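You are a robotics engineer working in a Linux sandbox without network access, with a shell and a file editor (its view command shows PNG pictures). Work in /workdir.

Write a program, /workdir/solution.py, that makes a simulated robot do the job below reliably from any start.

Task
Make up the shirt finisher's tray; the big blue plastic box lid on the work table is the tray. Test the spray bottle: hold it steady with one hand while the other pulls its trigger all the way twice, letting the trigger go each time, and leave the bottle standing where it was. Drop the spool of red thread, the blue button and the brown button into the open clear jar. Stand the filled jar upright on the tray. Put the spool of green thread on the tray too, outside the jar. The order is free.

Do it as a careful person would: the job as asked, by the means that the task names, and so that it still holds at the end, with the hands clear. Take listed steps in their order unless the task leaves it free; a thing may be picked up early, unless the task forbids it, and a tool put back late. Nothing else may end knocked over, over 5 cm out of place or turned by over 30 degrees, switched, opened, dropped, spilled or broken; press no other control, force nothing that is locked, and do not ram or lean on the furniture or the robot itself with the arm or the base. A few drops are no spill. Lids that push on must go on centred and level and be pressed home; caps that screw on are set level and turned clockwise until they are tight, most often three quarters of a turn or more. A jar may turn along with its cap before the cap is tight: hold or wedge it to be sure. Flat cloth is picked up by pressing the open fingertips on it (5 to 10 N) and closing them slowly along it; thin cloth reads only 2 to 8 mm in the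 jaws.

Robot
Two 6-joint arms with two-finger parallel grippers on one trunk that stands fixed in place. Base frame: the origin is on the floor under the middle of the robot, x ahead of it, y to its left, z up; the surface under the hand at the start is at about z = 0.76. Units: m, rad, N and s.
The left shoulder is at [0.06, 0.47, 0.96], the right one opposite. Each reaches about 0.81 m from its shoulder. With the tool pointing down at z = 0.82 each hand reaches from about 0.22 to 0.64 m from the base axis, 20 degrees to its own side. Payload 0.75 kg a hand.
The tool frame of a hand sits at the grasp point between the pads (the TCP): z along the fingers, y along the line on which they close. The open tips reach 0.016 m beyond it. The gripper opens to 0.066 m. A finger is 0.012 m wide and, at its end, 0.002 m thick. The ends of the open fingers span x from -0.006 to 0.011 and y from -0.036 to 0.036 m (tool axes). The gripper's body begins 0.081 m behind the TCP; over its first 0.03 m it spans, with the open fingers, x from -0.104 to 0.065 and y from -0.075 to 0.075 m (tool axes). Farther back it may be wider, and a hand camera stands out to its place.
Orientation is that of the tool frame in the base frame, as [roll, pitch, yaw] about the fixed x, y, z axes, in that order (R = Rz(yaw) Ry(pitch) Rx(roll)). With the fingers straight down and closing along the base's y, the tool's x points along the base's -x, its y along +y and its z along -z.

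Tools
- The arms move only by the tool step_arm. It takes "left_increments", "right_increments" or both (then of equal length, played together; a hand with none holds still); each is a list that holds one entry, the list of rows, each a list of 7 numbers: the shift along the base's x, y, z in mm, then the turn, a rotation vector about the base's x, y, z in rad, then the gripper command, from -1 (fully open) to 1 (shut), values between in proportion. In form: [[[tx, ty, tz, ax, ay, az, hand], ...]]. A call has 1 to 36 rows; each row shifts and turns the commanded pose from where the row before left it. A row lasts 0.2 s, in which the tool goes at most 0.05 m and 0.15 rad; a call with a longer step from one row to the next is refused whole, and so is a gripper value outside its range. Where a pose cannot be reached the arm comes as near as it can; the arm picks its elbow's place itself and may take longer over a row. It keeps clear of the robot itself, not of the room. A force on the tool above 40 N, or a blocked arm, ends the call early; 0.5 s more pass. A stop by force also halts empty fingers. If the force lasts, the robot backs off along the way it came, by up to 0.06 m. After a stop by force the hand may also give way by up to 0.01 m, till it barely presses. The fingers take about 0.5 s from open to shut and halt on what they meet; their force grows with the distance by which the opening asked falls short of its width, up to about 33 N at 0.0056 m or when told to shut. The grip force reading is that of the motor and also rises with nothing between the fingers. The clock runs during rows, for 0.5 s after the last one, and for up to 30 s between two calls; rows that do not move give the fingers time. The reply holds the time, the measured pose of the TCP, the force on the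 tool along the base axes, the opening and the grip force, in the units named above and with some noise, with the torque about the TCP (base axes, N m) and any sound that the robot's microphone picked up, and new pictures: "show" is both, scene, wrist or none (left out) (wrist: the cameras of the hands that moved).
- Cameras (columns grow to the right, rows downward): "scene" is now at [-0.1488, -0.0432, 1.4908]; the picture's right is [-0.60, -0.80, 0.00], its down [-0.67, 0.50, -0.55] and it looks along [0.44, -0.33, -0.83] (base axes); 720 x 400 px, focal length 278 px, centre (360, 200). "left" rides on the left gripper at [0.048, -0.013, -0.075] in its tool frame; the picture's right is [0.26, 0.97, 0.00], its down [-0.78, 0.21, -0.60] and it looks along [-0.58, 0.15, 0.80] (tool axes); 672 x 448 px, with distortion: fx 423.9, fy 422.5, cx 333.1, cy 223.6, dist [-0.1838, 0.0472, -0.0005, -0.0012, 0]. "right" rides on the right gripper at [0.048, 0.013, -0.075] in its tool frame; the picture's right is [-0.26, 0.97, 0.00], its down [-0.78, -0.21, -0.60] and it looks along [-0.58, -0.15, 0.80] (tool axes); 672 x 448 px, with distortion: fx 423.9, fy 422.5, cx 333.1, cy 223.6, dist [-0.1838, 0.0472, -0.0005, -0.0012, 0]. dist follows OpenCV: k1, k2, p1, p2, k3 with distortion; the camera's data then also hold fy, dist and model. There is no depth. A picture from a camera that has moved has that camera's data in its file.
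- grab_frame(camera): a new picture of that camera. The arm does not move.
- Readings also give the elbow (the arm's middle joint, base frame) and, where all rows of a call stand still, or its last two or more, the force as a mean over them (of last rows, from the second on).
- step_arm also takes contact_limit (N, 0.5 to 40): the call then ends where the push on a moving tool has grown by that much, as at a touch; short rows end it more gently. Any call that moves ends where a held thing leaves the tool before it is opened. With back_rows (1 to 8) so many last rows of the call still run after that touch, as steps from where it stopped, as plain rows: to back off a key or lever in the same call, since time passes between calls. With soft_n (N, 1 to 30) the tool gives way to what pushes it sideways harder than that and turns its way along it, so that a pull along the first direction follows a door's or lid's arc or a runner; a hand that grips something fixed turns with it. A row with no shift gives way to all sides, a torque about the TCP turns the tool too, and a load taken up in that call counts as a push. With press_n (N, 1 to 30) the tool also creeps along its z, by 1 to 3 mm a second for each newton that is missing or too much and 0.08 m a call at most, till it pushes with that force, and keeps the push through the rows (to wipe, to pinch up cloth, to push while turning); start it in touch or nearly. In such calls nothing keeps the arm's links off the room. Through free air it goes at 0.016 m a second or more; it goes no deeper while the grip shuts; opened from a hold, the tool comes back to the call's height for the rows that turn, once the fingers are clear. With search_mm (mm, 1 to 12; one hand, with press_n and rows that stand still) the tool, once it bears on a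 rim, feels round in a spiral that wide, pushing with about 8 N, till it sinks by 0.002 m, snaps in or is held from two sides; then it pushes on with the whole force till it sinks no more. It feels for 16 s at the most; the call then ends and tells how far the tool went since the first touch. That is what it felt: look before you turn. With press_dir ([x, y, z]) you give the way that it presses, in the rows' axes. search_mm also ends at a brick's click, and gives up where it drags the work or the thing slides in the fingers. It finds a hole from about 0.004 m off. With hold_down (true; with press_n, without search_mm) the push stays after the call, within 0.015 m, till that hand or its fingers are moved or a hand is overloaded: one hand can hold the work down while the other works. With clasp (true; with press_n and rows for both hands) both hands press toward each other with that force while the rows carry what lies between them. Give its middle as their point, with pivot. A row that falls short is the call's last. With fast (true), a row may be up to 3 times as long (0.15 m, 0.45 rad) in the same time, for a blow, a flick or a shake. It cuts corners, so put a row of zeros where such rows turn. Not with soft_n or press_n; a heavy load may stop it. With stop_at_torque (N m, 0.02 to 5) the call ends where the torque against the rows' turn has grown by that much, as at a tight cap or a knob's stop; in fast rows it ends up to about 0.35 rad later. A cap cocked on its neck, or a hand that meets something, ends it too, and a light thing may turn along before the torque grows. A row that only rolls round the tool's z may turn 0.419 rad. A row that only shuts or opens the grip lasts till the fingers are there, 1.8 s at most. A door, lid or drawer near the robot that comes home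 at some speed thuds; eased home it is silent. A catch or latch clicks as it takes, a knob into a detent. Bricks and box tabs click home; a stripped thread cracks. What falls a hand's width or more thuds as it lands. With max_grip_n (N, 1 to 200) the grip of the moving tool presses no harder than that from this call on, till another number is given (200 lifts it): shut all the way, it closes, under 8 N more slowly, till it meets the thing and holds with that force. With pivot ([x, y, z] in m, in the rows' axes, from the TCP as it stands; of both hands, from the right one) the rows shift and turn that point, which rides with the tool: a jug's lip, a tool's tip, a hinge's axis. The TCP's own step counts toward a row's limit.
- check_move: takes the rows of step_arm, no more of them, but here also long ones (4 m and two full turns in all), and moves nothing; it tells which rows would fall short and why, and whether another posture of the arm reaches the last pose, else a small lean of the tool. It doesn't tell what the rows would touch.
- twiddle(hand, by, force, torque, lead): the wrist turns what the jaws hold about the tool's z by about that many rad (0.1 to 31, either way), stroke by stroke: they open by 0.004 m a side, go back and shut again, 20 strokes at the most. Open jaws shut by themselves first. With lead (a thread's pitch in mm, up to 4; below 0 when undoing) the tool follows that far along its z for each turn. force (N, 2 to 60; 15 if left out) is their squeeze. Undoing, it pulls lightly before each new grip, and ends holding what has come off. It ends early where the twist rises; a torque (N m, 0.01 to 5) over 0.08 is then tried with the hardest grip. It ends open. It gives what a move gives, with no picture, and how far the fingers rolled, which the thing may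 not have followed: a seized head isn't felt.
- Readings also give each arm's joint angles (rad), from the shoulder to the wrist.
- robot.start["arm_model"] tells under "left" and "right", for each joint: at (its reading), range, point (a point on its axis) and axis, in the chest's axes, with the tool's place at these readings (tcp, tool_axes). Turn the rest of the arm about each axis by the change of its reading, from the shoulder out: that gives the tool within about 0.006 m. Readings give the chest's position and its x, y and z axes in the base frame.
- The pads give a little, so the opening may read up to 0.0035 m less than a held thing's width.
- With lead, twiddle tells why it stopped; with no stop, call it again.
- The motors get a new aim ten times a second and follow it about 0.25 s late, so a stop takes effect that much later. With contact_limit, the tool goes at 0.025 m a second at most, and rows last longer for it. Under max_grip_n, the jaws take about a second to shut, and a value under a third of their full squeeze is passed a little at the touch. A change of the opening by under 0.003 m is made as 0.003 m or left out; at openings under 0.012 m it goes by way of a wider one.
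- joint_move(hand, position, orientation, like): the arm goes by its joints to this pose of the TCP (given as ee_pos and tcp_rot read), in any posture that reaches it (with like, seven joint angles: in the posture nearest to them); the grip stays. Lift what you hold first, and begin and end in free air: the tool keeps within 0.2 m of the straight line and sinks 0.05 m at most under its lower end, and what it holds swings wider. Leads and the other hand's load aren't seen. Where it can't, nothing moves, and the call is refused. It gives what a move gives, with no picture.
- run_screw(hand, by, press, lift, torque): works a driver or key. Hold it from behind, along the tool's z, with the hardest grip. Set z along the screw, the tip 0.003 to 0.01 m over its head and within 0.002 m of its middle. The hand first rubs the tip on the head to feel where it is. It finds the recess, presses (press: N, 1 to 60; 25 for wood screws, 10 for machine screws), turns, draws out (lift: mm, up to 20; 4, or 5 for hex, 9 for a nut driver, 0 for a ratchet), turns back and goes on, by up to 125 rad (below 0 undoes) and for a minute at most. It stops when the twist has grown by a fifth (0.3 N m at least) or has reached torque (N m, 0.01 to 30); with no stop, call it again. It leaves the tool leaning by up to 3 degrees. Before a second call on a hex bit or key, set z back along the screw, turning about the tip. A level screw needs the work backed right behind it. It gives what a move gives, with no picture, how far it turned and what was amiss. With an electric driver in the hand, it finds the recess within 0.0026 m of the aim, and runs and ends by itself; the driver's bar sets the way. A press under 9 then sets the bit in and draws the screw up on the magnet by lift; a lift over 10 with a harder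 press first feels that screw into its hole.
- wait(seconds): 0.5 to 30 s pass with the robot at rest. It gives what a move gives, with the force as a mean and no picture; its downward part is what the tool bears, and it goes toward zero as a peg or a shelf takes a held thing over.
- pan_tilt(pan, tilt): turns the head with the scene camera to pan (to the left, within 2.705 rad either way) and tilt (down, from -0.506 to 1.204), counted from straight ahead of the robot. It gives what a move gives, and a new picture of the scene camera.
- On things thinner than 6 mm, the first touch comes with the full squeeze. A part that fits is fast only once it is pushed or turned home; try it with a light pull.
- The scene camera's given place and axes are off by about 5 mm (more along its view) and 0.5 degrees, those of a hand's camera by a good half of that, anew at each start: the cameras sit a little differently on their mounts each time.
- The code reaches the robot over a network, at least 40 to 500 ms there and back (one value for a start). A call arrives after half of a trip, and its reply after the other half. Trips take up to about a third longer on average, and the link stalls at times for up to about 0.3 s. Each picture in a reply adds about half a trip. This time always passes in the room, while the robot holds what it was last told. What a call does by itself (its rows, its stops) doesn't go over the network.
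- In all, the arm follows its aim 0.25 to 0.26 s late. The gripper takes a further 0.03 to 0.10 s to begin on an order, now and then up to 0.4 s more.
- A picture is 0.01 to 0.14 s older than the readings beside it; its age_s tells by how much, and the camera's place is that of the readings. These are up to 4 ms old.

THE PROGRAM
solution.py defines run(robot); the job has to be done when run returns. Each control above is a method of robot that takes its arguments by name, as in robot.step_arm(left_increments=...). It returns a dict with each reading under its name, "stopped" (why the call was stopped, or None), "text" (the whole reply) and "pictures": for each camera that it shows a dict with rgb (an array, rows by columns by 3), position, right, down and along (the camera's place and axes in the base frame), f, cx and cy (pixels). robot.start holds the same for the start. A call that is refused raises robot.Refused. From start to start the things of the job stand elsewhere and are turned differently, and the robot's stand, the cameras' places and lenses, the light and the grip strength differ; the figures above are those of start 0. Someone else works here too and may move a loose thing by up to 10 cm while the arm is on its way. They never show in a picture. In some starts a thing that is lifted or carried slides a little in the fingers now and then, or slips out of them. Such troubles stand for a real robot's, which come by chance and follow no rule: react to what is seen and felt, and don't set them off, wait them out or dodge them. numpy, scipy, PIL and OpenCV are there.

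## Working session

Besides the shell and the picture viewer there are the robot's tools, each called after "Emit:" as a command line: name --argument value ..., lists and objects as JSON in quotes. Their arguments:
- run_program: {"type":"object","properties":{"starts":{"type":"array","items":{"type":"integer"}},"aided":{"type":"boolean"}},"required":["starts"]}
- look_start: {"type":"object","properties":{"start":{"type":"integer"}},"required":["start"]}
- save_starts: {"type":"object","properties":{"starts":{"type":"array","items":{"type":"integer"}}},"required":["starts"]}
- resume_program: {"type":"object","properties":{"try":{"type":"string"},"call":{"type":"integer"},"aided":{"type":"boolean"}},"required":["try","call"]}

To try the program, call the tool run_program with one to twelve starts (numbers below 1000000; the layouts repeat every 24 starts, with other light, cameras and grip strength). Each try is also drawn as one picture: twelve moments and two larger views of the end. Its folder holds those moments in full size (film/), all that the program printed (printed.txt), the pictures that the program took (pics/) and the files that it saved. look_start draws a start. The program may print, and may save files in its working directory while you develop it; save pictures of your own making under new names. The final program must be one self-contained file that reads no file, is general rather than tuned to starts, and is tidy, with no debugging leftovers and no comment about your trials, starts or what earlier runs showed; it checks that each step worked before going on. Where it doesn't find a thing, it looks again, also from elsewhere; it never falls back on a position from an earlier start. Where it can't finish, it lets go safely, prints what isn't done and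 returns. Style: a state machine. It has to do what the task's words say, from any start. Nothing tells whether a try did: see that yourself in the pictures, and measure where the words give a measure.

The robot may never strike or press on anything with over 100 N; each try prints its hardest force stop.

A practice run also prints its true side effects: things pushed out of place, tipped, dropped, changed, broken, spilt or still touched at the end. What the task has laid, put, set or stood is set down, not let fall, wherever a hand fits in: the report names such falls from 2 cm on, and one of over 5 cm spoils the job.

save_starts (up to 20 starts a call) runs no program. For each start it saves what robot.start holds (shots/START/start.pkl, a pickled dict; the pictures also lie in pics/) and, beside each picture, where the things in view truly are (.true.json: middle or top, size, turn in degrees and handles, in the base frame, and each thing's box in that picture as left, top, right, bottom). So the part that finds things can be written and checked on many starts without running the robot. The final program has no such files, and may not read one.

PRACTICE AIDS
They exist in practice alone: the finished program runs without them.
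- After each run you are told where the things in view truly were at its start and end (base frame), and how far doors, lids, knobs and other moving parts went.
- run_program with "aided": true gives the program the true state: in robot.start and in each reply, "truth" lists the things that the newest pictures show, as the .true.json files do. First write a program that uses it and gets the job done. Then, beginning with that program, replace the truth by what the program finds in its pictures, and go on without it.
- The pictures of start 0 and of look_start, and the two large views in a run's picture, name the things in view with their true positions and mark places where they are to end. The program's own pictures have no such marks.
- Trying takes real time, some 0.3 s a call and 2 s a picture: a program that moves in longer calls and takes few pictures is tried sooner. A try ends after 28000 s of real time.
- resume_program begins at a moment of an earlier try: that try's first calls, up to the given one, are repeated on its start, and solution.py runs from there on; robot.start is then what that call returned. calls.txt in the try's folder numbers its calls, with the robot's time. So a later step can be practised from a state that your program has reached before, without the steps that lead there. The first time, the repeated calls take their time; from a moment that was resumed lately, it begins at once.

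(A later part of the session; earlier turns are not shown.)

```bash
cd /workdir && mkdir -p dev && cat > dev/summ.py <<'E'
import json,pickle,numpy as np,cv2
ims=[]
for s in range(24):
    d=pickle.load(open(f'shots/{s}/start.pkl','rb'))
    T={}
    th=[]
    for c in ['scene','right','left']:
        for t in json.load(open(f'shots/{s}/pics/000_{c}.true.json'))['things']:
            k=(t['name'],tuple(t['centre']))
            if k not in T: T[k]=t
    print('== start',s,'L',d['left_ee_pos'],'R',d['right_ee_pos'],'head',d['head pan, tilt'],'chest',d['chest position'],d['chest axes'][0], 'cam',d['pictures']['scene']['position'],d['pictures']['scene']['f'],d['pictures']['right']['f'])
    for k in sorted(T):
        t=T[k]
        if t['name'] in('iron heat dial','tag string','hang tag'): continue
        print('   ',t['name'],t['centre'],t.get('size',''),t.get('yaw',''),t.get('foot_top_z',''),t.get('axis',''),t.get('pivot',''),t.get('handles',''),t.get('shut_open',''))
    ims.append(d['pictures']['scene']['rgb'])
for k in range(4):
    g=np.vstack([np.hstack(ims[k*6+2*r:k*6+2*r+2]) for r in range(3)])
    cv2.imwrite(f'dev/scenes{k}.png',g[...,::-1])
E
python3 dev/summ.py; python3 --version; python3 -c "import torch" ; python3 -c "import sklearn"; python3 -c "import matplotlib"; python3 -c "import mujoco"; python3 -c "import numba"
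```

```text
== start 0 L [0.3957, 0.4707, 1.0745] R [0.3548, -0.3533, 1.0789] head [-0.639, 0.984] chest [0.0, -0.0002, 0.96] [1.0, 0.0, 0.0] cam [-0.1488 -0.0432  1.4908] 277.6 423.9
    box lid [0.6, -0.19, 0.772] [0.36, 0.28, 0.024] -90.0 [0.76, 0.783]    
    button [0.262, -0.234, 0.762] [0.022, 0.021, 0.004] -87.0 [0.76, 0.764]    
    button [0.365, -0.313, 0.762] [0.022, 0.021, 0.004] -10.0 [0.76, 0.764]    
    folded white shirt [0.417, 0.24, 0.795]       
    iron [0.3, 0.455, 0.867] [0.245, 0.118, 0.118] -166.0 [0.732, 1.001]   [[0.265, 0.447, 0.839]] 
    pin jar [0.337, -0.226, 0.826] [0.07, 0.07, 0.132] -86.0 [0.76, 0.892]    
    spray bottle [0.41, -0.11, 0.86] [0.07, 0.068, 0.2] -180.0 [0.76, 0.96]    
    spray head [0.398, -0.114, 0.892] [0.088, 0.059, 0.238] 180.0 [0.773, 1.011]    
    spray trigger [0.375, -0.129, 0.967]    [0.47, -0.88, 0.0] [0.379, -0.126, 0.993] [[0.371, -0.131, 0.955]] [0.0, 20.0]
    stiff black shirt [0.458, 0.26, 0.779] [0.302, 0.292, 0.014] -87.0 [0.772, 0.786]    
    thread spool [0.31, -0.149, 0.781] [0.028, 0.028, 0.043] -165.0 [0.76, 0.803]    
    thread spool [0.341, -0.027, 0.781] [0.028, 0.028, 0.043] 89.0 [0.76, 0.803]    
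== start 1 L [0.3969, 0.4705, 1.1318] R [0.296, -0.2963, 1.1359] head [-0.588, 1.002] chest [0.0001, 0.0002, 0.9599] [1.0, -0.0002, 0.0] cam [-0.1475 -0.0396  1.4897] 282.1 423.9
    box lid [0.6, -0.14, 0.772] [0.36, 0.28, 0.024] -90.0 [0.76, 0.783]    
    button [0.271, -0.224, 0.762] [0.022, 0.021, 0.004] 6.0 [0.76, 0.764]    
    button [0.406, -0.345, 0.762] [0.022, 0.021, 0.004] 116.0 [0.76, 0.764]    
    folded white shirt [0.417, 0.289, 0.795]       
    iron [0.3, 0.505, 0.867] [0.245, 0.118, 0.118] -166.0 [0.732, 1.001]   [[0.265, 0.497, 0.839]] 
    pin jar [0.391, -0.243, 0.826] [0.07, 0.07, 0.132] 29.0 [0.76, 0.892]    
    spray bottle [0.41, -0.06, 0.86] [0.07, 0.068, 0.2] 180.0 [0.76, 0.96]    
    spray head [0.398, -0.064, 0.892] [0.088, 0.059, 0.238] 180.0 [0.773, 1.011]    
    spray trigger [0.375, -0.079, 0.967]    [0.47, -0.88, 0.0] [0.379, -0.077, 0.993] [[0.371, -0.081, 0.955]] [0.0, 20.0]
    stiff black shirt [0.445, 0.278, 0.766] [0.232, 0.292, 0.012] -89.0 [0.76, 0.772]    
    stiff black shirt [0.458, 0.31, 0.779] [0.302, 0.292, 0.014] -87.0 [0.772, 0.786]    
    thread spool [0.245, -0.118, 0.781] [0.028, 0.028, 0.043] -66.0 [0.76, 0.803]    
    thread spool [0.331, -0.127, 0.781] [0.028, 0.028, 0.043] -161.0 [0.76, 0.803]    
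== start 2 L [0.3968, 0.4695, 1.1338] R [0.2903, -0.3021, 1.1356] head [-0.442, 0.764] chest [-0.0, -0.0001, 0.9601] [1.0, -0.0002, 0.0] cam [-0.1303 -0.0362  1.5083] 246.8 423.9
    box lid [0.6, -0.14, 0.772] [0.36, 0.28, 0.024] -90.0 [0.76, 0.783]    
    button [0.284, -0.324, 0.762] [0.022, 0.021, 0.004] -12.0 [0.76, 0.764]    
    button [0.331, -0.316, 0.762] [0.022, 0.021, 0.004] -34.0 [0.76, 0.764]    
    folded white shirt [0.417, 0.289, 0.795]       
    iron [0.3, 0.505, 0.867] [0.245, 0.118, 0.118] -166.0 [0.732, 1.001]   [[0.265, 0.497, 0.839]] 
    pin jar [0.377, -0.197, 0.826] [0.07, 0.07, 0.132] -59.0 [0.76, 0.892]    
    spray bottle [0.41, -0.06, 0.86] [0.07, 0.068, 0.2] 180.0 [0.76, 0.96]    
    spray head [0.398, -0.064, 0.892] [0.088, 0.059, 0.238] 180.0 [0.773, 1.011]    
    spray trigger [0.375, -0.079, 0.967]    [0.47, -0.88, 0.0] [0.379, -0.077, 0.993] [[0.371, -0.081, 0.955]] [0.0, 20.0]
    stiff black shirt [0.445, 0.278, 0.766] [0.232, 0.292, 0.012] -89.0 [0.76, 0.772]    
    stiff black shirt [0.458, 0.31, 0.779] [0.302, 0.292, 0.014] -87.0 [0.772, 0.786]    
    thread spool [0.289, -0.041, 0.781] [0.028, 0.028, 0.043] 84.0 [0.76, 0.803]    
    thread spool [0.322, -0.096, 0.781] [0.028, 0.028, 0.043] 85.0 [0.76, 0.803]    
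== start 3 L [0.3959, 0.4705, 1.0745] R [0.4024, -0.382, 1.0786] head [-0.311, 0.77] chest [0.0002, -0.0, 0.9601] [1.0, -0.0002, 0.0] cam [-0.1265 -0.0257  1.5078] 324.9 423.9
    box lid [0.6, -0.14, 0.772] [0.36, 0.28, 0.024] -90.0 [0.76, 0.783]    
    button [0.293, -0.135, 0.762] [0.022, 0.021, 0.004] -34.0 [0.76, 0.764]    
    button [0.429, -0.354, 0.762] [0.022, 0.021, 0.004] -2.0 [0.76, 0.764]    
    folded white shirt [0.417, 0.289, 0.795]       
    iron [0.3, 0.505, 0.867] [0.245, 0.118, 0.118] -166.0 [0.732, 1.001]   [[0.265, 0.497, 0.839]] 
    pin jar [0.399, -0.273, 0.826] [0.07, 0.07, 0.132] -70.0 [0.76, 0.892]    
    spray bottle [0.41, -0.06, 0.86] [0.07, 0.068, 0.2] 180.0 [0.76, 0.96]    
    spray head [0.398, -0.064, 0.892] [0.088, 0.059, 0.238] 180.0 [0.773, 1.011]    
    spray trigger [0.375, -0.079, 0.967]    [0.47, -0.88, 0.0] [0.379, -0.077, 0.993] [[0.371, -0.081, 0.955]] [0.0, 20.0]
    stiff black shirt [0.445, 0.278, 0.766] [0.232, 0.292, 0.012] -89.0 [0.76, 0.772]    
    stiff black shirt [0.458, 0.31, 0.779] [0.302, 0.292, 0.014] -87.0 [0.772, 0.786]    
    thread spool [0.297, -0.025, 0.781] [0.028, 0.028, 0.043] 51.0 [0.76, 0.803]    
    thread spool [0.322, -0.216, 0.781] [0.028, 0.028, 0.043] -41.0 [0.76, 0.803]    
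== start 4 L [0.3958, 0.4703, 1.0751] R [0.3538, -0.3297, 1.0784] head [0.066, 1.054] chest [0.0, -0.0, 0.9601] [1.0, -0.0002, 0.0] cam [-0.1392  0.0045  1.486 ] 274.5 423.9
    box lid [0.617, -0.213, 0.772] [0.36, 0.28, 0.024] -89.0 [0.76, 0.783]    
    button [0.281, -0.22, 0.762] [0.022, 0.021, 0.004] -70.0 [0.76, 0.764]    
    button [0.355, -0.301, 0.762] [0.022, 0.021, 0.004] -34.0 [0.76, 0.764]    
    folded white shirt [0.417, 0.289, 0.795]       
    iron [0.3, 0.505, 0.867] [0.245, 0.118, 0.118] -166.0 [0.732, 1.001]   [[0.265, 0.497, 0.839]] 
    pin jar [0.411, -0.178, 0.826] [0.07, 0.07, 0.132] -141.0 [0.76, 0.892]    
    spray bottle [0.41, -0.06, 0.86] [0.07, 0.068, 0.2] 180.0 [0.76, 0.96]    
    spray head [0.398, -0.064, 0.892] [0.088, 0.059, 0.238] 180.0 [0.773, 1.011]    
    spray trigger [0.375, -0.079, 0.967]    [0.47, -0.88, 0.0] [0.379, -0.077, 0.993] [[0.371, -0.081, 0.955]] [0.0, 20.0]
    stiff black shirt [0.458, 0.31, 0.779] [0.302, 0.292, 0.014] -87.0 [0.772, 0.786]    
    thread spool [0.257, -0.11, 0.781] [0.028, 0.028, 0.043] 122.0 [0.76, 0.803]    
    thread spool [0.32, -0.089, 0.781] [0.028, 0.028, 0.043] -151.0 [0.76, 0.803]    
== start 5 L [0.29, 0.018, 1.0761] R [0.2826, -0.3091, 1.1759] head [-0.218, 0.763] chest [0.0002, -0.0001, 0.96] [1.0, -0.0002, 0.0] cam [-0.124  -0.0183  1.5086] 309.8 423.9
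    box lid [0.6, -0.19, 0.772] [0.36, 0.28, 0.024] -90.0 [0.76, 0.783]    
    button [0.331, -0.223, 0.762] [0.022, 0.021, 0.004] 53.0 [0.76, 0.764]    
    button [0.39, -0.329, 0.762] [0.022, 0.021, 0.004] 147.0 [0.76, 0.764]    
    cloth offcut [0.249, 0.097, 0.761]       
    folded white shirt [0.417, 0.239, 0.795]       
    pin jar [0.393, -0.235, 0.826] [0.07, 0.07, 0.132] -105.0 [0.76, 0.892]    
    spray bottle [0.41, -0.11, 0.86] [0.07, 0.068, 0.2] 180.0 [0.76, 0.96]    
    spray head [0.398, -0.114, 0.892] [0.088, 0.059, 0.238] 180.0 [0.773, 1.011]    
    spray trigger [0.375, -0.129, 0.967]    [0.47, -0.88, 0.0] [0.379, -0.127, 0.993] [[0.371, -0.131, 0.955]] [0.0, 20.0]
    stiff black shirt [0.445, 0.228, 0.766] [0.232, 0.292, 0.012] -89.0 [0.76, 0.772]    
    stiff black shirt [0.458, 0.26, 0.779] [0.302, 0.292, 0.014] -87.0 [0.772, 0.786]    
    thread spool [0.298, -0.207, 0.781] [0.028, 0.028, 0.043] -5.0 [0.76, 0.803]    
    thread spool [0.377, -0.037, 0.781] [0.028, 0.028, 0.043] -147.0 [0.76, 0.803]    
== start 6 L [0.287, 0.0438, 1.077] R [0.2787, -0.3125, 1.1866] head [0.138, 1.038] chest [0.0, -0.0002, 0.9602] [1.0, 0.0, 0.0] cam [-0.1387  0.0095  1.487 ] 282.4 423.9
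    box lid [0.609, -0.152, 0.772] [0.36, 0.28, 0.024] -94.0 [0.76, 0.783]    
    button [0.266, -0.163, 0.762] [0.022, 0.021, 0.004] -6.0 [0.76, 0.764]    
    button [0.342, -0.227, 0.762] [0.022, 0.021, 0.004] 71.0 [0.76, 0.764]    
    cloth offcut [0.249, 0.147, 0.761]       
    folded white shirt [0.417, 0.29, 0.795]       
    pin jar [0.378, -0.162, 0.826] [0.07, 0.07, 0.132] 2.0 [0.76, 0.892]    
    spray bottle [0.41, -0.06, 0.86] [0.07, 0.068, 0.2] -180.0 [0.76, 0.96]    
    spray head [0.398, -0.064, 0.892] [0.088, 0.059, 0.238] 180.0 [0.773, 1.011]    
    spray trigger [0.375, -0.079, 0.967]    [0.47, -0.88, 0.0] [0.379, -0.076, 0.993] [[0.371, -0.081, 0.955]] [0.0, 20.0]
    stiff black shirt [0.445, 0.278, 0.766] [0.232, 0.292, 0.012] -89.0 [0.76, 0.772]    
    stiff black shirt [0.458, 0.31, 0.779] [0.302, 0.292, 0.014] -87.0 [0.772, 0.786]    
    thread spool [0.247, -0.05, 0.781] [0.028, 0.028, 0.043] -31.0 [0.76, 0.803]    
    thread spool [0.256, -0.132, 0.781] [0.028, 0.028, 0.043] -83.0 [0.76, 0.803]    
== start 7 L [0.2894, 0.0265, 1.0761] R [0.3343, -0.2516, 1.0785] head [-0.206, 0.812] chest [-0.0001, -0.0, 0.9601] [1.0, 0.0, 0.0] cam [-0.1262 -0.0169  1.5044] 323.7 423.9
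    box lid [0.6, -0.14, 0.772] [0.36, 0.28, 0.024] -90.0 [0.76, 0.783]    
    button [0.254, -0.264, 0.762] [0.022, 0.021, 0.004] 127.0 [0.76, 0.764]    
    button [0.28, -0.1, 0.762] [0.022, 0.021, 0.004] 8.0 [0.76, 0.764]    
    cloth offcut [0.249, 0.147, 0.761]       
    folded white shirt [0.417, 0.29, 0.795]       
    pin jar [0.389, -0.176, 0.826] [0.07, 0.07, 0.132] -6.0 [0.76, 0.892]    
    spray bottle [0.41, -0.06, 0.86] [0.07, 0.068, 0.2] -180.0 [0.76, 0.96]    
    spray head [0.398, -0.064, 0.892] [0.088, 0.059, 0.238] 180.0 [0.773, 1.011]    
    spray trigger [0.375, -0.079, 0.967]    [0.47, -0.88, 0.0] [0.379, -0.076, 0.993] [[0.371, -0.081, 0.955]] [0.0, 20.0]
    stiff black shirt [0.445, 0.278, 0.766] [0.232, 0.292, 0.012] -89.0 [0.76, 0.772]    
    stiff black shirt [0.458, 0.31, 0.779] [0.302, 0.292, 0.014] -87.0 [0.772, 0.786]    
    thread spool [0.256, -0.022, 0.781] [0.028, 0.028, 0.043] 15.0 [0.76, 0.803]    
    thread spool [0.313, -0.146, 0.781] [0.028, 0.028, 0.043] -45.0 [0.76, 0.803]    
== start 8 L [0.2907, 0.0131, 1.0797] R [0.3233, -0.2648, 1.123] head [-0.248, 0.853] chest [0.0001, -0.0002, 0.9599] [1.0, -0.0002, 0.0] cam [-0.1291 -0.0197  1.501 ] 311.7 423.9
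    box lid [0.607, -0.152, 0.772] [0.36, 0.28, 0.024] 92.0 [0.76, 0.783]    
    button [0.246, -0.281, 0.762] [0.022, 0.021, 0.004] -2.0 [0.76, 0.764]    
    button [0.249, -0.059, 0.762] [0.022, 0.021, 0.004] -172.0 [0.76, 0.764]    
    cloth offcut [0.249, 0.147, 0.761]       
    folded white shirt [0.417, 0.289, 0.795]       
    pin jar [0.37, -0.192, 0.826] [0.07, 0.07, 0.132] 52.0 [0.76, 0.892]    
    spray bottle [0.41, -0.06, 0.86] [0.07, 0.068, 0.2] 180.0 [0.76, 0.96]    
    spray head [0.398, -0.064, 0.892] [0.088, 0.059, 0.238] 180.0 [0.773, 1.011]    
    spray trigger [0.375, -0.079, 0.967]    [0.47, -0.88, 0.0] [0.379, -0.077, 0.993] [[0.371, -0.081, 0.955]] [0.0, 20.0]
    stiff black shirt [0.445, 0.278, 0.766] [0.232, 0.292, 0.012] -89.0 [0.76, 0.772]    
    thread spool [0.27, -0.013, 0.781] [0.028, 0.028, 0.043] -166.0 [0.76, 0.803]    
    thread spool [0.276, -0.098, 0.781] [0.028, 0.028, 0.043] -141.0 [0.76, 0.803]    
== start 9 L [0.2899, 0.0226, 1.0764] R [0.3501, -0.3566, 1.0789] head [-0.401, 1.04] chest [-0.0001, -0.0, 0.96] [1.0, -0.0002, 0.0] cam [-0.1435 -0.027   1.4871] 307.8 423.9
    box lid [0.6, -0.14, 0.772] [0.36, 0.28, 0.024] -90.0 [0.76, 0.783]    
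    button [0.368, -0.128, 0.762] [0.022, 0.021, 0.004] -104.0 [0.76, 0.764]    
    button [0.444, -0.359, 0.762] [0.022, 0.021, 0.004] -10.0 [0.76, 0.764]    
    cloth offcut [0.249, 0.147, 0.761]       
    folded white shirt [0.417, 0.289, 0.795]       
    pin jar [0.278, -0.12, 0.826] [0.07, 0.07, 0.132] 25.0 [0.76, 0.892]    
    spray bottle [0.41, -0.06, 0.86] [0.07, 0.068, 0.2] 180.0 [0.76, 0.96]    
    spray head [0.398, -0.064, 0.892] [0.088, 0.059, 0.238] 180.0 [0.773, 1.011]    
    spray trigger [0.375, -0.079, 0.967]    [0.47, -0.88, 0.0] [0.379, -0.077, 0.993] [[0.371, -0.081, 0.955]] [0.0, 20.0]
    stiff black shirt [0.445, 0.278, 0.766] [0.232, 0.292, 0.012] -89.0 [0.76, 0.772]    
    stiff black shirt [0.458, 0.31, 0.779] [0.302, 0.292, 0.014] -87.0 [0.772, 0.786]    
    thread spool [0.299, -0.229, 0.781] [0.028, 0.028, 0.043] -21.0 [0.76, 0.803]    
    thread spool [0.419, 0.034, 0.781] [0.028, 0.028, 0.043] -44.0 [0.76, 0.803]    
== start 10 L [0.3002, 0.4695, 1.1579] R [0.2827, -0.3091, 1.1674] head [-0.126, 0.967] chest [0.0, -0.0, 0.9601] [1.0, -0.0002, 0.0] cam [-0.1339 -0.0093  1.4921] 303.2 423.9
    box lid [0.6, -0.19, 0.772] [0.36, 0.28, 0.024] -90.0 [0.76, 0.783]    
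    button [0.287, -0.327, 0.762] [0.022, 0.021, 0.004] 1.0 [0.76, 0.764]    
    button [0.315, -0.351, 0.762] [0.022, 0.021, 0.004] 80.0 [0.76, 0.764]    
    iron [0.3, 0.455, 0.867] [0.245, 0.118, 0.118] -166.0 [0.732, 1.001]   [[0.265, 0.447, 0.839]] 
    pin jar [0.33, -0.241, 0.826] [0.07, 0.07, 0.132] -128.0 [0.76, 0.892]    
    spray bottle [0.41, -0.11, 0.86] [0.07, 0.068, 0.2] 180.0 [0.76, 0.96]    
    spray head [0.398, -0.114, 0.892] [0.088, 0.059, 0.238] 180.0 [0.773, 1.011]    
    spray trigger [0.375, -0.129, 0.967]    [0.47, -0.88, 0.0] [0.379, -0.127, 0.993] [[0.371, -0.131, 0.955]] [0.0, 20.0]
    thread spool [0.334, -0.026, 0.781] [0.028, 0.028, 0.043] -34.0 [0.76, 0.803]    
    thread spool [0.392, -0.041, 0.781] [0.028, 0.028, 0.043] -15.0 [0.76, 0.803]    
== start 11 L [0.3956, 0.47, 1.0744] R [0.3238, -0.3087, 1.0787] head [-0.119, 0.974] chest [0.0, 0.0, 0.96] [1.0, 0.0, 0.0] cam [-0.1331 -0.0089  1.4899] 264.7 423.9
    box lid [0.65, -0.213, 0.772] [0.36, 0.28, 0.024] -90.0 [0.76, 0.783]    
    button [0.33, -0.262, 0.762] [0.022, 0.021, 0.004] 62.0 [0.76, 0.764]    
    button [0.366, -0.305, 0.762] [0.022, 0.021, 0.004] -129.0 [0.76, 0.764]    
    folded white shirt [0.467, 0.24, 0.795]       
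    iron [0.35, 0.455, 0.867] [0.245, 0.118, 0.118] -166.0 [0.732, 1.001]   [[0.315, 0.447, 0.839]] 
    pin jar [0.437, -0.268, 0.826] [0.07, 0.07, 0.132] 97.0 [0.76, 0.892]    
    spray bottle [0.46, -0.11, 0.86] [0.07, 0.068, 0.2] -180.0 [0.76, 0.96]    
    spray head [0.448, -0.114, 0.892] [0.088, 0.059, 0.238] 180.0 [0.773, 1.011]    
    spray trigger [0.425, -0.129, 0.967]    [0.47, -0.88, 0.0] [0.429, -0.126, 0.993] [[0.421, -0.131, 0.955]] [0.0, 20.0]
    stiff black shirt [0.508, 0.26, 0.779] [0.302, 0.292, 0.014] -87.0 [0.772, 0.786]    
    thread spool [0.295, -0.134, 0.781] [0.028, 0.028, 0.043] 141.0 [0.76, 0.803]    
    thread spool [0.376, -0.053, 0.781] [0.028, 0.028, 0.043] -124.0 [0.76, 0.803]    
== start 12 L [0.3959, 0.4705, 1.0748] R [0.3536, -0.4221, 1.0791] head [-0.658, 0.925] chest [0.0002, -0.0, 0.96] [1.0, -0.0002, 0.0] cam [-0.1466 -0.0466  1.4954] 258.7 423.9
    box lid [0.6, -0.14, 0.772] [0.36, 0.28, 0.024] -90.0 [0.76, 0.783]    
    folded white shirt [0.417, 0.289, 0.795]       
    iron [0.3, 0.505, 0.867] [0.245, 0.118, 0.118] -166.0 [0.732, 1.001]   [[0.265, 0.497, 0.839]] 
    pin jar [0.382, -0.335, 0.826] [0.07, 0.07, 0.132] 24.0 [0.76, 0.892]    
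    spray bottle [0.41, -0.06, 0.86] [0.07, 0.068, 0.2] 180.0 [0.76, 0.96]    
    spray head [0.398, -0.064, 0.892] [0.088, 0.059, 0.238] 180.0 [0.773, 1.011]    
    spray trigger [0.375, -0.079, 0.967]    [0.47, -0.88, 0.0] [0.379, -0.077, 0.993] [[0.371, -0.081, 0.955]] [0.0, 20.0]
    stiff black shirt [0.445, 0.278, 0.766] [0.232, 0.292, 0.012] -89.0 [0.76, 0.772]    
    stiff black shirt [0.458, 0.31, 0.779] [0.302, 0.292, 0.014] -87.0 [0.772, 0.786]    
    thread spool [0.388, -0.132, 0.781] [0.028, 0.028, 0.043] 17.0 [0.76, 0.803]    
    thread spool [0.414, 0.016, 0.781] [0.028, 0.028, 0.043] -16.0 [0.76, 0.803]    
== start 13 L [0.3966, 0.4698, 1.13] R [0.3215, -0.2677, 1.1342] head [-0.016, 1.045] chest [0.0, 0.0, 0.96] [1.0, 0.0, 0.0] cam [-1.3850e-01 -1.1000e-03  1.4866e+00] 306.2 423.9
    box lid [0.6, -0.14, 0.772] [0.36, 0.28, 0.024] -90.0 [0.76, 0.783]    
    button [0.304, -0.211, 0.762] [0.022, 0.021, 0.004] 29.0 [0.76, 0.764]    
    button [0.364, -0.339, 0.762] [0.022, 0.021, 0.004] 42.0 [0.76, 0.764]    
    folded white shirt [0.417, 0.29, 0.795]       
    iron [0.3, 0.505, 0.867] [0.245, 0.118, 0.118] -166.0 [0.732, 1.001]   [[0.265, 0.497, 0.839]] 
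    pin jar [0.399, -0.215, 0.826] [0.07, 0.07, 0.132] 144.0 [0.76, 0.892]    
    spray bottle [0.41, -0.06, 0.86] [0.07, 0.068, 0.2] -180.0 [0.76, 0.96]    
    spray head [0.398, -0.064, 0.892] [0.088, 0.059, 0.238] 180.0 [0.773, 1.011]    
    spray trigger [0.375, -0.079, 0.967]    [0.47, -0.88, 0.0] [0.379, -0.076, 0.993] [[0.371, -0.081, 0.955]] [0.0, 20.0]
    stiff black shirt [0.445, 0.278, 0.766] [0.232, 0.292, 0.012] -89.0 [0.76, 0.772]    
    stiff black shirt [0.458, 0.31, 0.779] [0.302, 0.292, 0.014] -87.0 [0.772, 0.786]    
    thread spool [0.246, -0.071, 0.781] [0.028, 0.028, 0.043] 163.0 [0.76, 0.803]    
    thread spool [0.258, 0.005, 0.781] [0.028, 0.028, 0.043] -172.0 [0.76, 0.803]    
== start 14 L [0.2842, 0.0574, 1.0769] R [0.3356, -0.2496, 1.1033] head [-0.25, 0.831] chest [-0.0003, -0.0, 0.9601] [1.0, -0.0002, 0.0] cam [-0.128  -0.0201  1.5028] 279.3 423.9
    box lid [0.6, -0.14, 0.772] [0.36, 0.28, 0.024] -90.0 [0.76, 0.783]    
    button [0.265, -0.122, 0.762] [0.022, 0.021, 0.004] -97.0 [0.76, 0.764]    
    button [0.278, -0.265, 0.762] [0.022, 0.021, 0.004] 151.0 [0.76, 0.764]    
    cloth offcut [0.249, 0.147, 0.761]       
    folded white shirt [0.417, 0.289, 0.795]       
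    pin jar [0.396, -0.174, 0.826] [0.07, 0.07, 0.132] -139.0 [0.76, 0.892]    
    spray bottle [0.41, -0.06, 0.86] [0.07, 0.068, 0.2] 180.0 [0.76, 0.96]    
    spray head [0.398, -0.064, 0.892] [0.088, 0.059, 0.238] 180.0 [0.773, 1.011]    
    spray trigger [0.375, -0.079, 0.967]    [0.47, -0.88, 0.0] [0.379, -0.077, 0.993] [[0.371, -0.081, 0.955]] [0.0, 20.0]
    stiff black shirt [0.445, 0.278, 0.766] [0.232, 0.292, 0.012] -89.0 [0.76, 0.772]    
    stiff black shirt [0.458, 0.31, 0.779] [0.302, 0.292, 0.014] -87.0 [0.772, 0.786]    
    thread spool [0.294, -0.056, 0.781] [0.028, 0.028, 0.043] -137.0 [0.76, 0.803]    
    thread spool [0.377, 0.01, 0.781] [0.028, 0.028, 0.043] 164.0 [0.76, 0.803]    
== start 15 L [0.2904, 0.0155, 1.077] R [0.294, -0.2973, 1.1262] head [-0.494, 0.791] chest [0.0, -0.0001, 0.96] [1.0, 0.0, 0.0] cam [-0.1334 -0.0397  1.5061] 271.0 423.9
    box lid [0.6, -0.14, 0.772] [0.36, 0.28, 0.024] -90.0 [0.76, 0.783]    
    button [0.244, -0.214, 0.762] [0.022, 0.021, 0.004] 8.0 [0.76, 0.764]    
    button [0.29, -0.117, 0.762] [0.022, 0.021, 0.004] 142.0 [0.76, 0.764]    
    cloth offcut [0.249, 0.147, 0.761]       
    folded white shirt [0.417, 0.29, 0.795]       
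    pin jar [0.4, -0.19, 0.826] [0.07, 0.07, 0.132] -90.0 [0.76, 0.892]    
    spray bottle [0.41, -0.06, 0.86] [0.07, 0.068, 0.2] -180.0 [0.76, 0.96]    
    spray head [0.398, -0.064, 0.892] [0.088, 0.059, 0.238] 180.0 [0.773, 1.011]    
    spray trigger [0.375, -0.079, 0.967]    [0.47, -0.88, 0.0] [0.379, -0.076, 0.993] [[0.371, -0.081, 0.955]] [0.0, 20.0]
    stiff black shirt [0.445, 0.278, 0.766] [0.232, 0.292, 0.012] -89.0 [0.76, 0.772]    
    stiff black shirt [0.458, 0.31, 0.779] [0.302, 0.292, 0.014] -87.0 [0.772, 0.786]    
    thread spool [0.311, -0.234, 0.781] [0.028, 0.028, 0.043] 50.0 [0.76, 0.803]    
    thread spool [0.321, -0.005, 0.781] [0.028, 0.028, 0.043] 169.0 [0.76, 0.803]    
== start 16 L [0.2884, 0.0377, 1.0765] R [0.4012, -0.4143, 1.0786] head [-0.147, 1.03] chest [0.0, -0.0002, 0.9602] [1.0, -0.0002, 0.0] cam [-0.1382 -0.0102  1.4877] 302.3 423.9
    box lid [0.6, -0.14, 0.772] [0.36, 0.28, 0.024] -90.0 [0.76, 0.783]    
    button [0.261, -0.191, 0.762] [0.022, 0.021, 0.004] 1.0 [0.76, 0.764]    
    button [0.281, -0.259, 0.762] [0.022, 0.021, 0.004] 76.0 [0.76, 0.764]    
    cloth offcut [0.249, 0.147, 0.761]       
    folded white shirt [0.417, 0.289, 0.795]       
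    pin jar [0.356, -0.211, 0.826] [0.07, 0.07, 0.132] -169.0 [0.76, 0.892]    
    spray bottle [0.41, -0.06, 0.86] [0.07, 0.068, 0.2] 180.0 [0.76, 0.96]    
    spray head [0.398, -0.064, 0.892] [0.088, 0.059, 0.238] 180.0 [0.773, 1.011]    
    spray trigger [0.375, -0.079, 0.967]    [0.47, -0.88, 0.0] [0.379, -0.077, 0.993] [[0.371, -0.081, 0.955]] [0.0, 20.0]
    stiff black shirt [0.445, 0.278, 0.766] [0.232, 0.292, 0.012] -89.0 [0.76, 0.772]    
    stiff black shirt [0.458, 0.31, 0.779] [0.302, 0.292, 0.014] -87.0 [0.772, 0.786]    
    thread spool [0.31, -0.074, 0.781] [0.028, 0.028, 0.043] -81.0 [0.76, 0.803]    
    thread spool [0.342, 0.017, 0.781] [0.028, 0.028, 0.043] -17.0 [0.76, 0.803]    
== start 17 L [0.2895, 0.0279, 1.0773] R [0.3247, -0.3067, 1.0787] head [-0.656, 0.794] chest [0.0, 0.0001, 0.9601] [1.0, 0.0, 0.0] cam [-0.1409 -0.0508  1.5058] 240.8 423.9
    box lid [0.6, -0.14, 0.772] [0.36, 0.28, 0.024] -90.0 [0.76, 0.783]    
    button [0.416, -0.257, 0.762] [0.022, 0.021, 0.004] 36.0 [0.76, 0.764]    
    cloth offcut [0.249, 0.147, 0.761]       
    folded white shirt [0.417, 0.29, 0.795]       
    pin jar [0.349, -0.309, 0.826] [0.07, 0.07, 0.132] -147.0 [0.76, 0.892]    
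    spray bottle [0.41, -0.06, 0.86] [0.07, 0.068, 0.2] -180.0 [0.76, 0.96]    
    spray head [0.398, -0.064, 0.892] [0.088, 0.059, 0.238] 180.0 [0.773, 1.011]    
    spray trigger [0.375, -0.079, 0.967]    [0.47, -0.88, 0.0] [0.379, -0.076, 0.993] [[0.371, -0.081, 0.955]] [0.0, 20.0]
    stiff black shirt [0.445, 0.278, 0.766] [0.232, 0.292, 0.012] -89.0 [0.76, 0.772]    
    stiff black shirt [0.458, 0.31, 0.779] [0.302, 0.292, 0.014] -87.0 [0.772, 0.786]    
    thread spool [0.251, -0.009, 0.781] [0.028, 0.028, 0.043] 17.0 [0.76, 0.803]    
    thread spool [0.311, 0.032, 0.781] [0.028, 0.028, 0.043] -28.0 [0.76, 0.803]    
== start 18 L [0.2888, 0.0299, 1.0761] R [0.3838, -0.2939, 1.0781] head [-0.349, 0.857] chest [0.0, -0.0001, 0.9599] [1.0, -0.0002, 0.0] cam [-0.1307 -0.0278  1.4993] 299.6 423.9
    box lid [0.6, -0.14, 0.772] [0.36, 0.28, 0.024] -90.0 [0.76, 0.783]    
    button [0.307, -0.181, 0.762] [0.022, 0.021, 0.004] 170.0 [0.76, 0.764]    
    button [0.337, -0.324, 0.762] [0.022, 0.021, 0.004] -107.0 [0.76, 0.764]    
    cloth offcut [0.249, 0.147, 0.761]       
    folded white shirt [0.417, 0.289, 0.795]       
    pin jar [0.376, -0.164, 0.826] [0.07, 0.07, 0.132] -5.0 [0.76, 0.892]    
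    spray bottle [0.41, -0.06, 0.86] [0.07, 0.068, 0.2] 180.0 [0.76, 0.96]    
    spray head [0.398, -0.064, 0.892] [0.088, 0.059, 0.238] 180.0 [0.773, 1.011]    
    spray trigger [0.375, -0.079, 0.967]    [0.47, -0.88, 0.0] [0.379, -0.077, 0.993] [[0.371, -0.081, 0.955]] [0.0, 20.0]
    stiff black shirt [0.445, 0.278, 0.766] [0.232, 0.292, 0.012] -89.0 [0.76, 0.772]    
    stiff black shirt [0.458, 0.31, 0.779] [0.302, 0.292, 0.014] -87.0 [0.772, 0.786]    
    thread spool [0.242, -0.106, 0.781] [0.028, 0.028, 0.043] -14.0 [0.76, 0.803]    
    thread spool [0.397, 0.01, 0.781] [0.028, 0.028, 0.043] 62.0 [0.76, 0.803]    
== start 19 L [0.3001, 0.4704, 1.1463] R [0.2769, -0.3866, 1.1485] head [-0.634, 0.719] chest [0.0, -0.0001, 0.96] [1.0, 0.0, 0.0] cam [-0.137  -0.0515  1.5122] 247.6 423.9
    box lid [0.6, -0.34, 0.772] [0.36, 0.28, 0.024] -90.0 [0.76, 0.783]    
    button [0.309, -0.523, 0.762] [0.022, 0.021, 0.004] 59.0 [0.76, 0.764]    
    button [0.313, -0.468, 0.762] [0.022, 0.021, 0.004] 8.0 [0.76, 0.764]    
    iron [0.3, 0.305, 0.867] [0.245, 0.118, 0.118] -166.0 [0.732, 1.001]   [[0.265, 0.297, 0.839]] 
    pin jar [0.393, -0.465, 0.826] [0.07, 0.07, 0.132] -132.0 [0.76, 0.892]    
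    spray bottle [0.41, -0.26, 0.86] [0.07, 0.068, 0.2] -180.0 [0.76, 0.96]    
    spray head [0.398, -0.264, 0.892] [0.088, 0.059, 0.238] 180.0 [0.773, 1.011]    
    spray trigger [0.375, -0.279, 0.967]    [0.47, -0.88, 0.0] [0.379, -0.276, 0.993] [[0.371, -0.281, 0.955]] [0.0, 20.0]
    thread spool [0.304, -0.409, 0.781] [0.028, 0.028, 0.043] -119.0 [0.76, 0.803]    
    thread spool [0.319, -0.312, 0.781] [0.028, 0.028, 0.043] 84.0 [0.76, 0.803]    
== start 20 L [0.2883, 0.0336, 1.0762] R [0.3169, -0.2734, 1.0786] head [-0.304, 1.033] chest [0.0001, 0.0002, 0.9599] [1.0, 0.0, 0.0] cam [-0.1408 -0.0207  1.4874] 305.7 423.9
    box lid [0.6, -0.14, 0.772] [0.36, 0.28, 0.024] -90.0 [0.76, 0.783]    
    button [0.254, -0.057, 0.762] [0.022, 0.021, 0.004] -40.0 [0.76, 0.764]    
    button [0.267, -0.278, 0.762] [0.022, 0.021, 0.004] 49.0 [0.76, 0.764]    
    cloth offcut [0.249, 0.147, 0.761]       
    folded white shirt [0.417, 0.29, 0.795]       
    pin jar [0.394, -0.261, 0.826] [0.07, 0.07, 0.132] 140.0 [0.76, 0.892]    
    spray bottle [0.41, -0.06, 0.86] [0.07, 0.068, 0.2] -180.0 [0.76, 0.96]    
    spray head [0.398, -0.064, 0.892] [0.088, 0.059, 0.238] 180.0 [0.773, 1.011]    
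    spray trigger [0.375, -0.079, 0.967]    [0.47, -0.88, 0.0] [0.379, -0.076, 0.993] [[0.371, -0.081, 0.955]] [0.0, 20.0]
    stiff black shirt [0.445, 0.278, 0.766] [0.232, 0.292, 0.012] -89.0 [0.76, 0.772]    
    stiff black shirt [0.458, 0.31, 0.779] [0.302, 0.292, 0.014] -87.0 [0.772, 0.786]    
    thread spool [0.28, 0.032, 0.781] [0.028, 0.028, 0.043] -166.0 [0.76, 0.803]    
    thread spool [0.305, -0.082, 0.781] [0.028, 0.028, 0.043] -179.0 [0.76, 0.803]    
== start 21 L [0.3, 0.4697, 1.1575] R [0.3088, -0.283, 1.1679] head [-0.602, 1.037] chest [-0.0, -0.0001, 0.9601] [1.0, -0.0002, 0.0] cam [-0.1501 -0.0392  1.4872] 315.9 423.9
    box lid [0.6, -0.14, 0.772] [0.36, 0.28, 0.024] -90.0 [0.76, 0.783]    
    button [0.29, -0.255, 0.762] [0.022, 0.021, 0.004] 159.0 [0.76, 0.764]    
    button [0.318, -0.372, 0.762] [0.022, 0.021, 0.004] 43.0 [0.76, 0.764]    
    folded white shirt [0.417, 0.289, 0.795]       
    iron [0.3, 0.505, 0.867] [0.245, 0.118, 0.118] -166.0 [0.732, 1.001]   [[0.265, 0.497, 0.839]] 
    pin jar [0.388, -0.17, 0.826] [0.07, 0.07, 0.132] -66.0 [0.76, 0.892]    
    spray bottle [0.41, -0.06, 0.86] [0.07, 0.068, 0.2] 180.0 [0.76, 0.96]    
    spray head [0.398, -0.064, 0.892] [0.088, 0.059, 0.238] 180.0 [0.773, 1.011]    
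    spray trigger [0.375, -0.079, 0.967]    [0.47, -0.88, 0.0] [0.379, -0.077, 0.993] [[0.371, -0.081, 0.955]] [0.0, 20.0]
    stiff black shirt [0.458, 0.31, 0.779] [0.302, 0.292, 0.014] -87.0 [0.772, 0.786]    
    thread spool [0.282, -0.077, 0.781] [0.028, 0.028, 0.043] -179.0 [0.76, 0.803]    
    thread spool [0.38, 0.025, 0.781] [0.028, 0.028, 0.043] 66.0 [0.76, 0.803]    
== start 22 L [0.3962, 0.4704, 1.1036] R [0.2922, -0.3718, 1.109] head [-0.003, 0.922] chest [0.0002, 0.0001, 0.9599] [1.0, 0.0, 0.0] cam [-1.3050e-01 -3.0000e-04  1.4956e+00] 302.2 423.9
    box lid [0.6, -0.19, 0.772] [0.36, 0.28, 0.024] -90.0 [0.76, 0.783]    
    button [0.274, -0.304, 0.762] [0.022, 0.021, 0.004] 13.0 [0.76, 0.764]    
    button [0.41, -0.357, 0.762] [0.022, 0.021, 0.004] 96.0 [0.76, 0.764]    
    folded white shirt [0.417, 0.24, 0.795]       
    iron [0.3, 0.455, 0.867] [0.245, 0.118, 0.118] -166.0 [0.732, 1.001]   [[0.265, 0.447, 0.839]] 
    pin jar [0.358, -0.253, 0.826] [0.07, 0.07, 0.132] 175.0 [0.76, 0.892]    
    spray bottle [0.41, -0.11, 0.86] [0.07, 0.068, 0.2] -180.0 [0.76, 0.96]    
    spray head [0.398, -0.114, 0.892] [0.088, 0.059, 0.238] 180.0 [0.773, 1.011]    
    spray trigger [0.375, -0.129, 0.967]    [0.47, -0.88, 0.0] [0.379, -0.126, 0.993] [[0.371, -0.131, 0.955]] [0.0, 20.0]
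    stiff black shirt [0.458, 0.26, 0.779] [0.302, 0.292, 0.014] -87.0 [0.772, 0.786]    
    thread spool [0.26, -0.068, 0.781] [0.028, 0.028, 0.043] -35.0 [0.76, 0.803]    
    thread spool [0.288, -0.13, 0.781] [0.028, 0.028, 0.043] 54.0 [0.76, 0.803]    
== start 23 L [0.3967, 0.4709, 1.1405] R [0.3048, -0.2873, 1.145] head [-0.03, 1.004] chest [-0.0001, -0.0002, 0.96] [1.0, 0.0, 0.0] cam [-0.1357 -0.0021  1.4895] 304.0 423.9
    box lid [0.6, -0.19, 0.772] [0.36, 0.28, 0.024] -90.0 [0.76, 0.783]    
    button [0.298, -0.375, 0.762] [0.022, 0.021, 0.004] 83.0 [0.76, 0.764]    
    button [0.298, -0.177, 0.762] [0.022, 0.021, 0.004] 120.0 [0.76, 0.764]    
    folded white shirt [0.417, 0.24, 0.795]       
    iron [0.3, 0.455, 0.867] [0.245, 0.118, 0.118] -166.0 [0.732, 1.001]   [[0.265, 0.447, 0.839]] 
    pin jar [0.377, -0.282, 0.826] [0.07, 0.07, 0.132] -90.0 [0.76, 0.892]    
    spray bottle [0.41, -0.11, 0.86] [0.07, 0.068, 0.2] -180.0 [0.76, 0.96]    
    spray head [0.398, -0.114, 0.892] [0.088, 0.059, 0.238] 180.0 [0.773, 1.011]    
    spray trigger [0.375, -0.129, 0.967]    [0.47, -0.88, 0.0] [0.379, -0.126, 0.993] [[0.371, -0.131, 0.955]] [0.0, 20.0]
    stiff black shirt [0.458, 0.26, 0.779] [0.302, 0.292, 0.014] -87.0 [0.772, 0.786]    
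    thread spool [0.259, -0.024, 0.781] [0.028, 0.028, 0.043] -145.0 [0.76, 0.803]    
    thread spool [0.311, -0.079, 0.781] [0.028, 0.028, 0.043] 102.0 [0.76, 0.803]    
Python 3.13.15Traceback (most recent call last):
  File "<string>", line 1, in <module>
    import torch
ModuleNotFoundError: No module named 'torch'
Traceback (most recent call last):
  File "<string>", line 1, in <module>
    import sklearn
ModuleNotFoundError: No module named 'sklearn'
Traceback (most recent call last):
  File "<string>", line 1, in <module>
    import matplotlib
ModuleNotFoundError: No module named 'matplotlib'
Traceback (most recent call last):
  File "<string>", line 1, in <module>
    import numba
ModuleNotFoundError: No module named 'numba'
```

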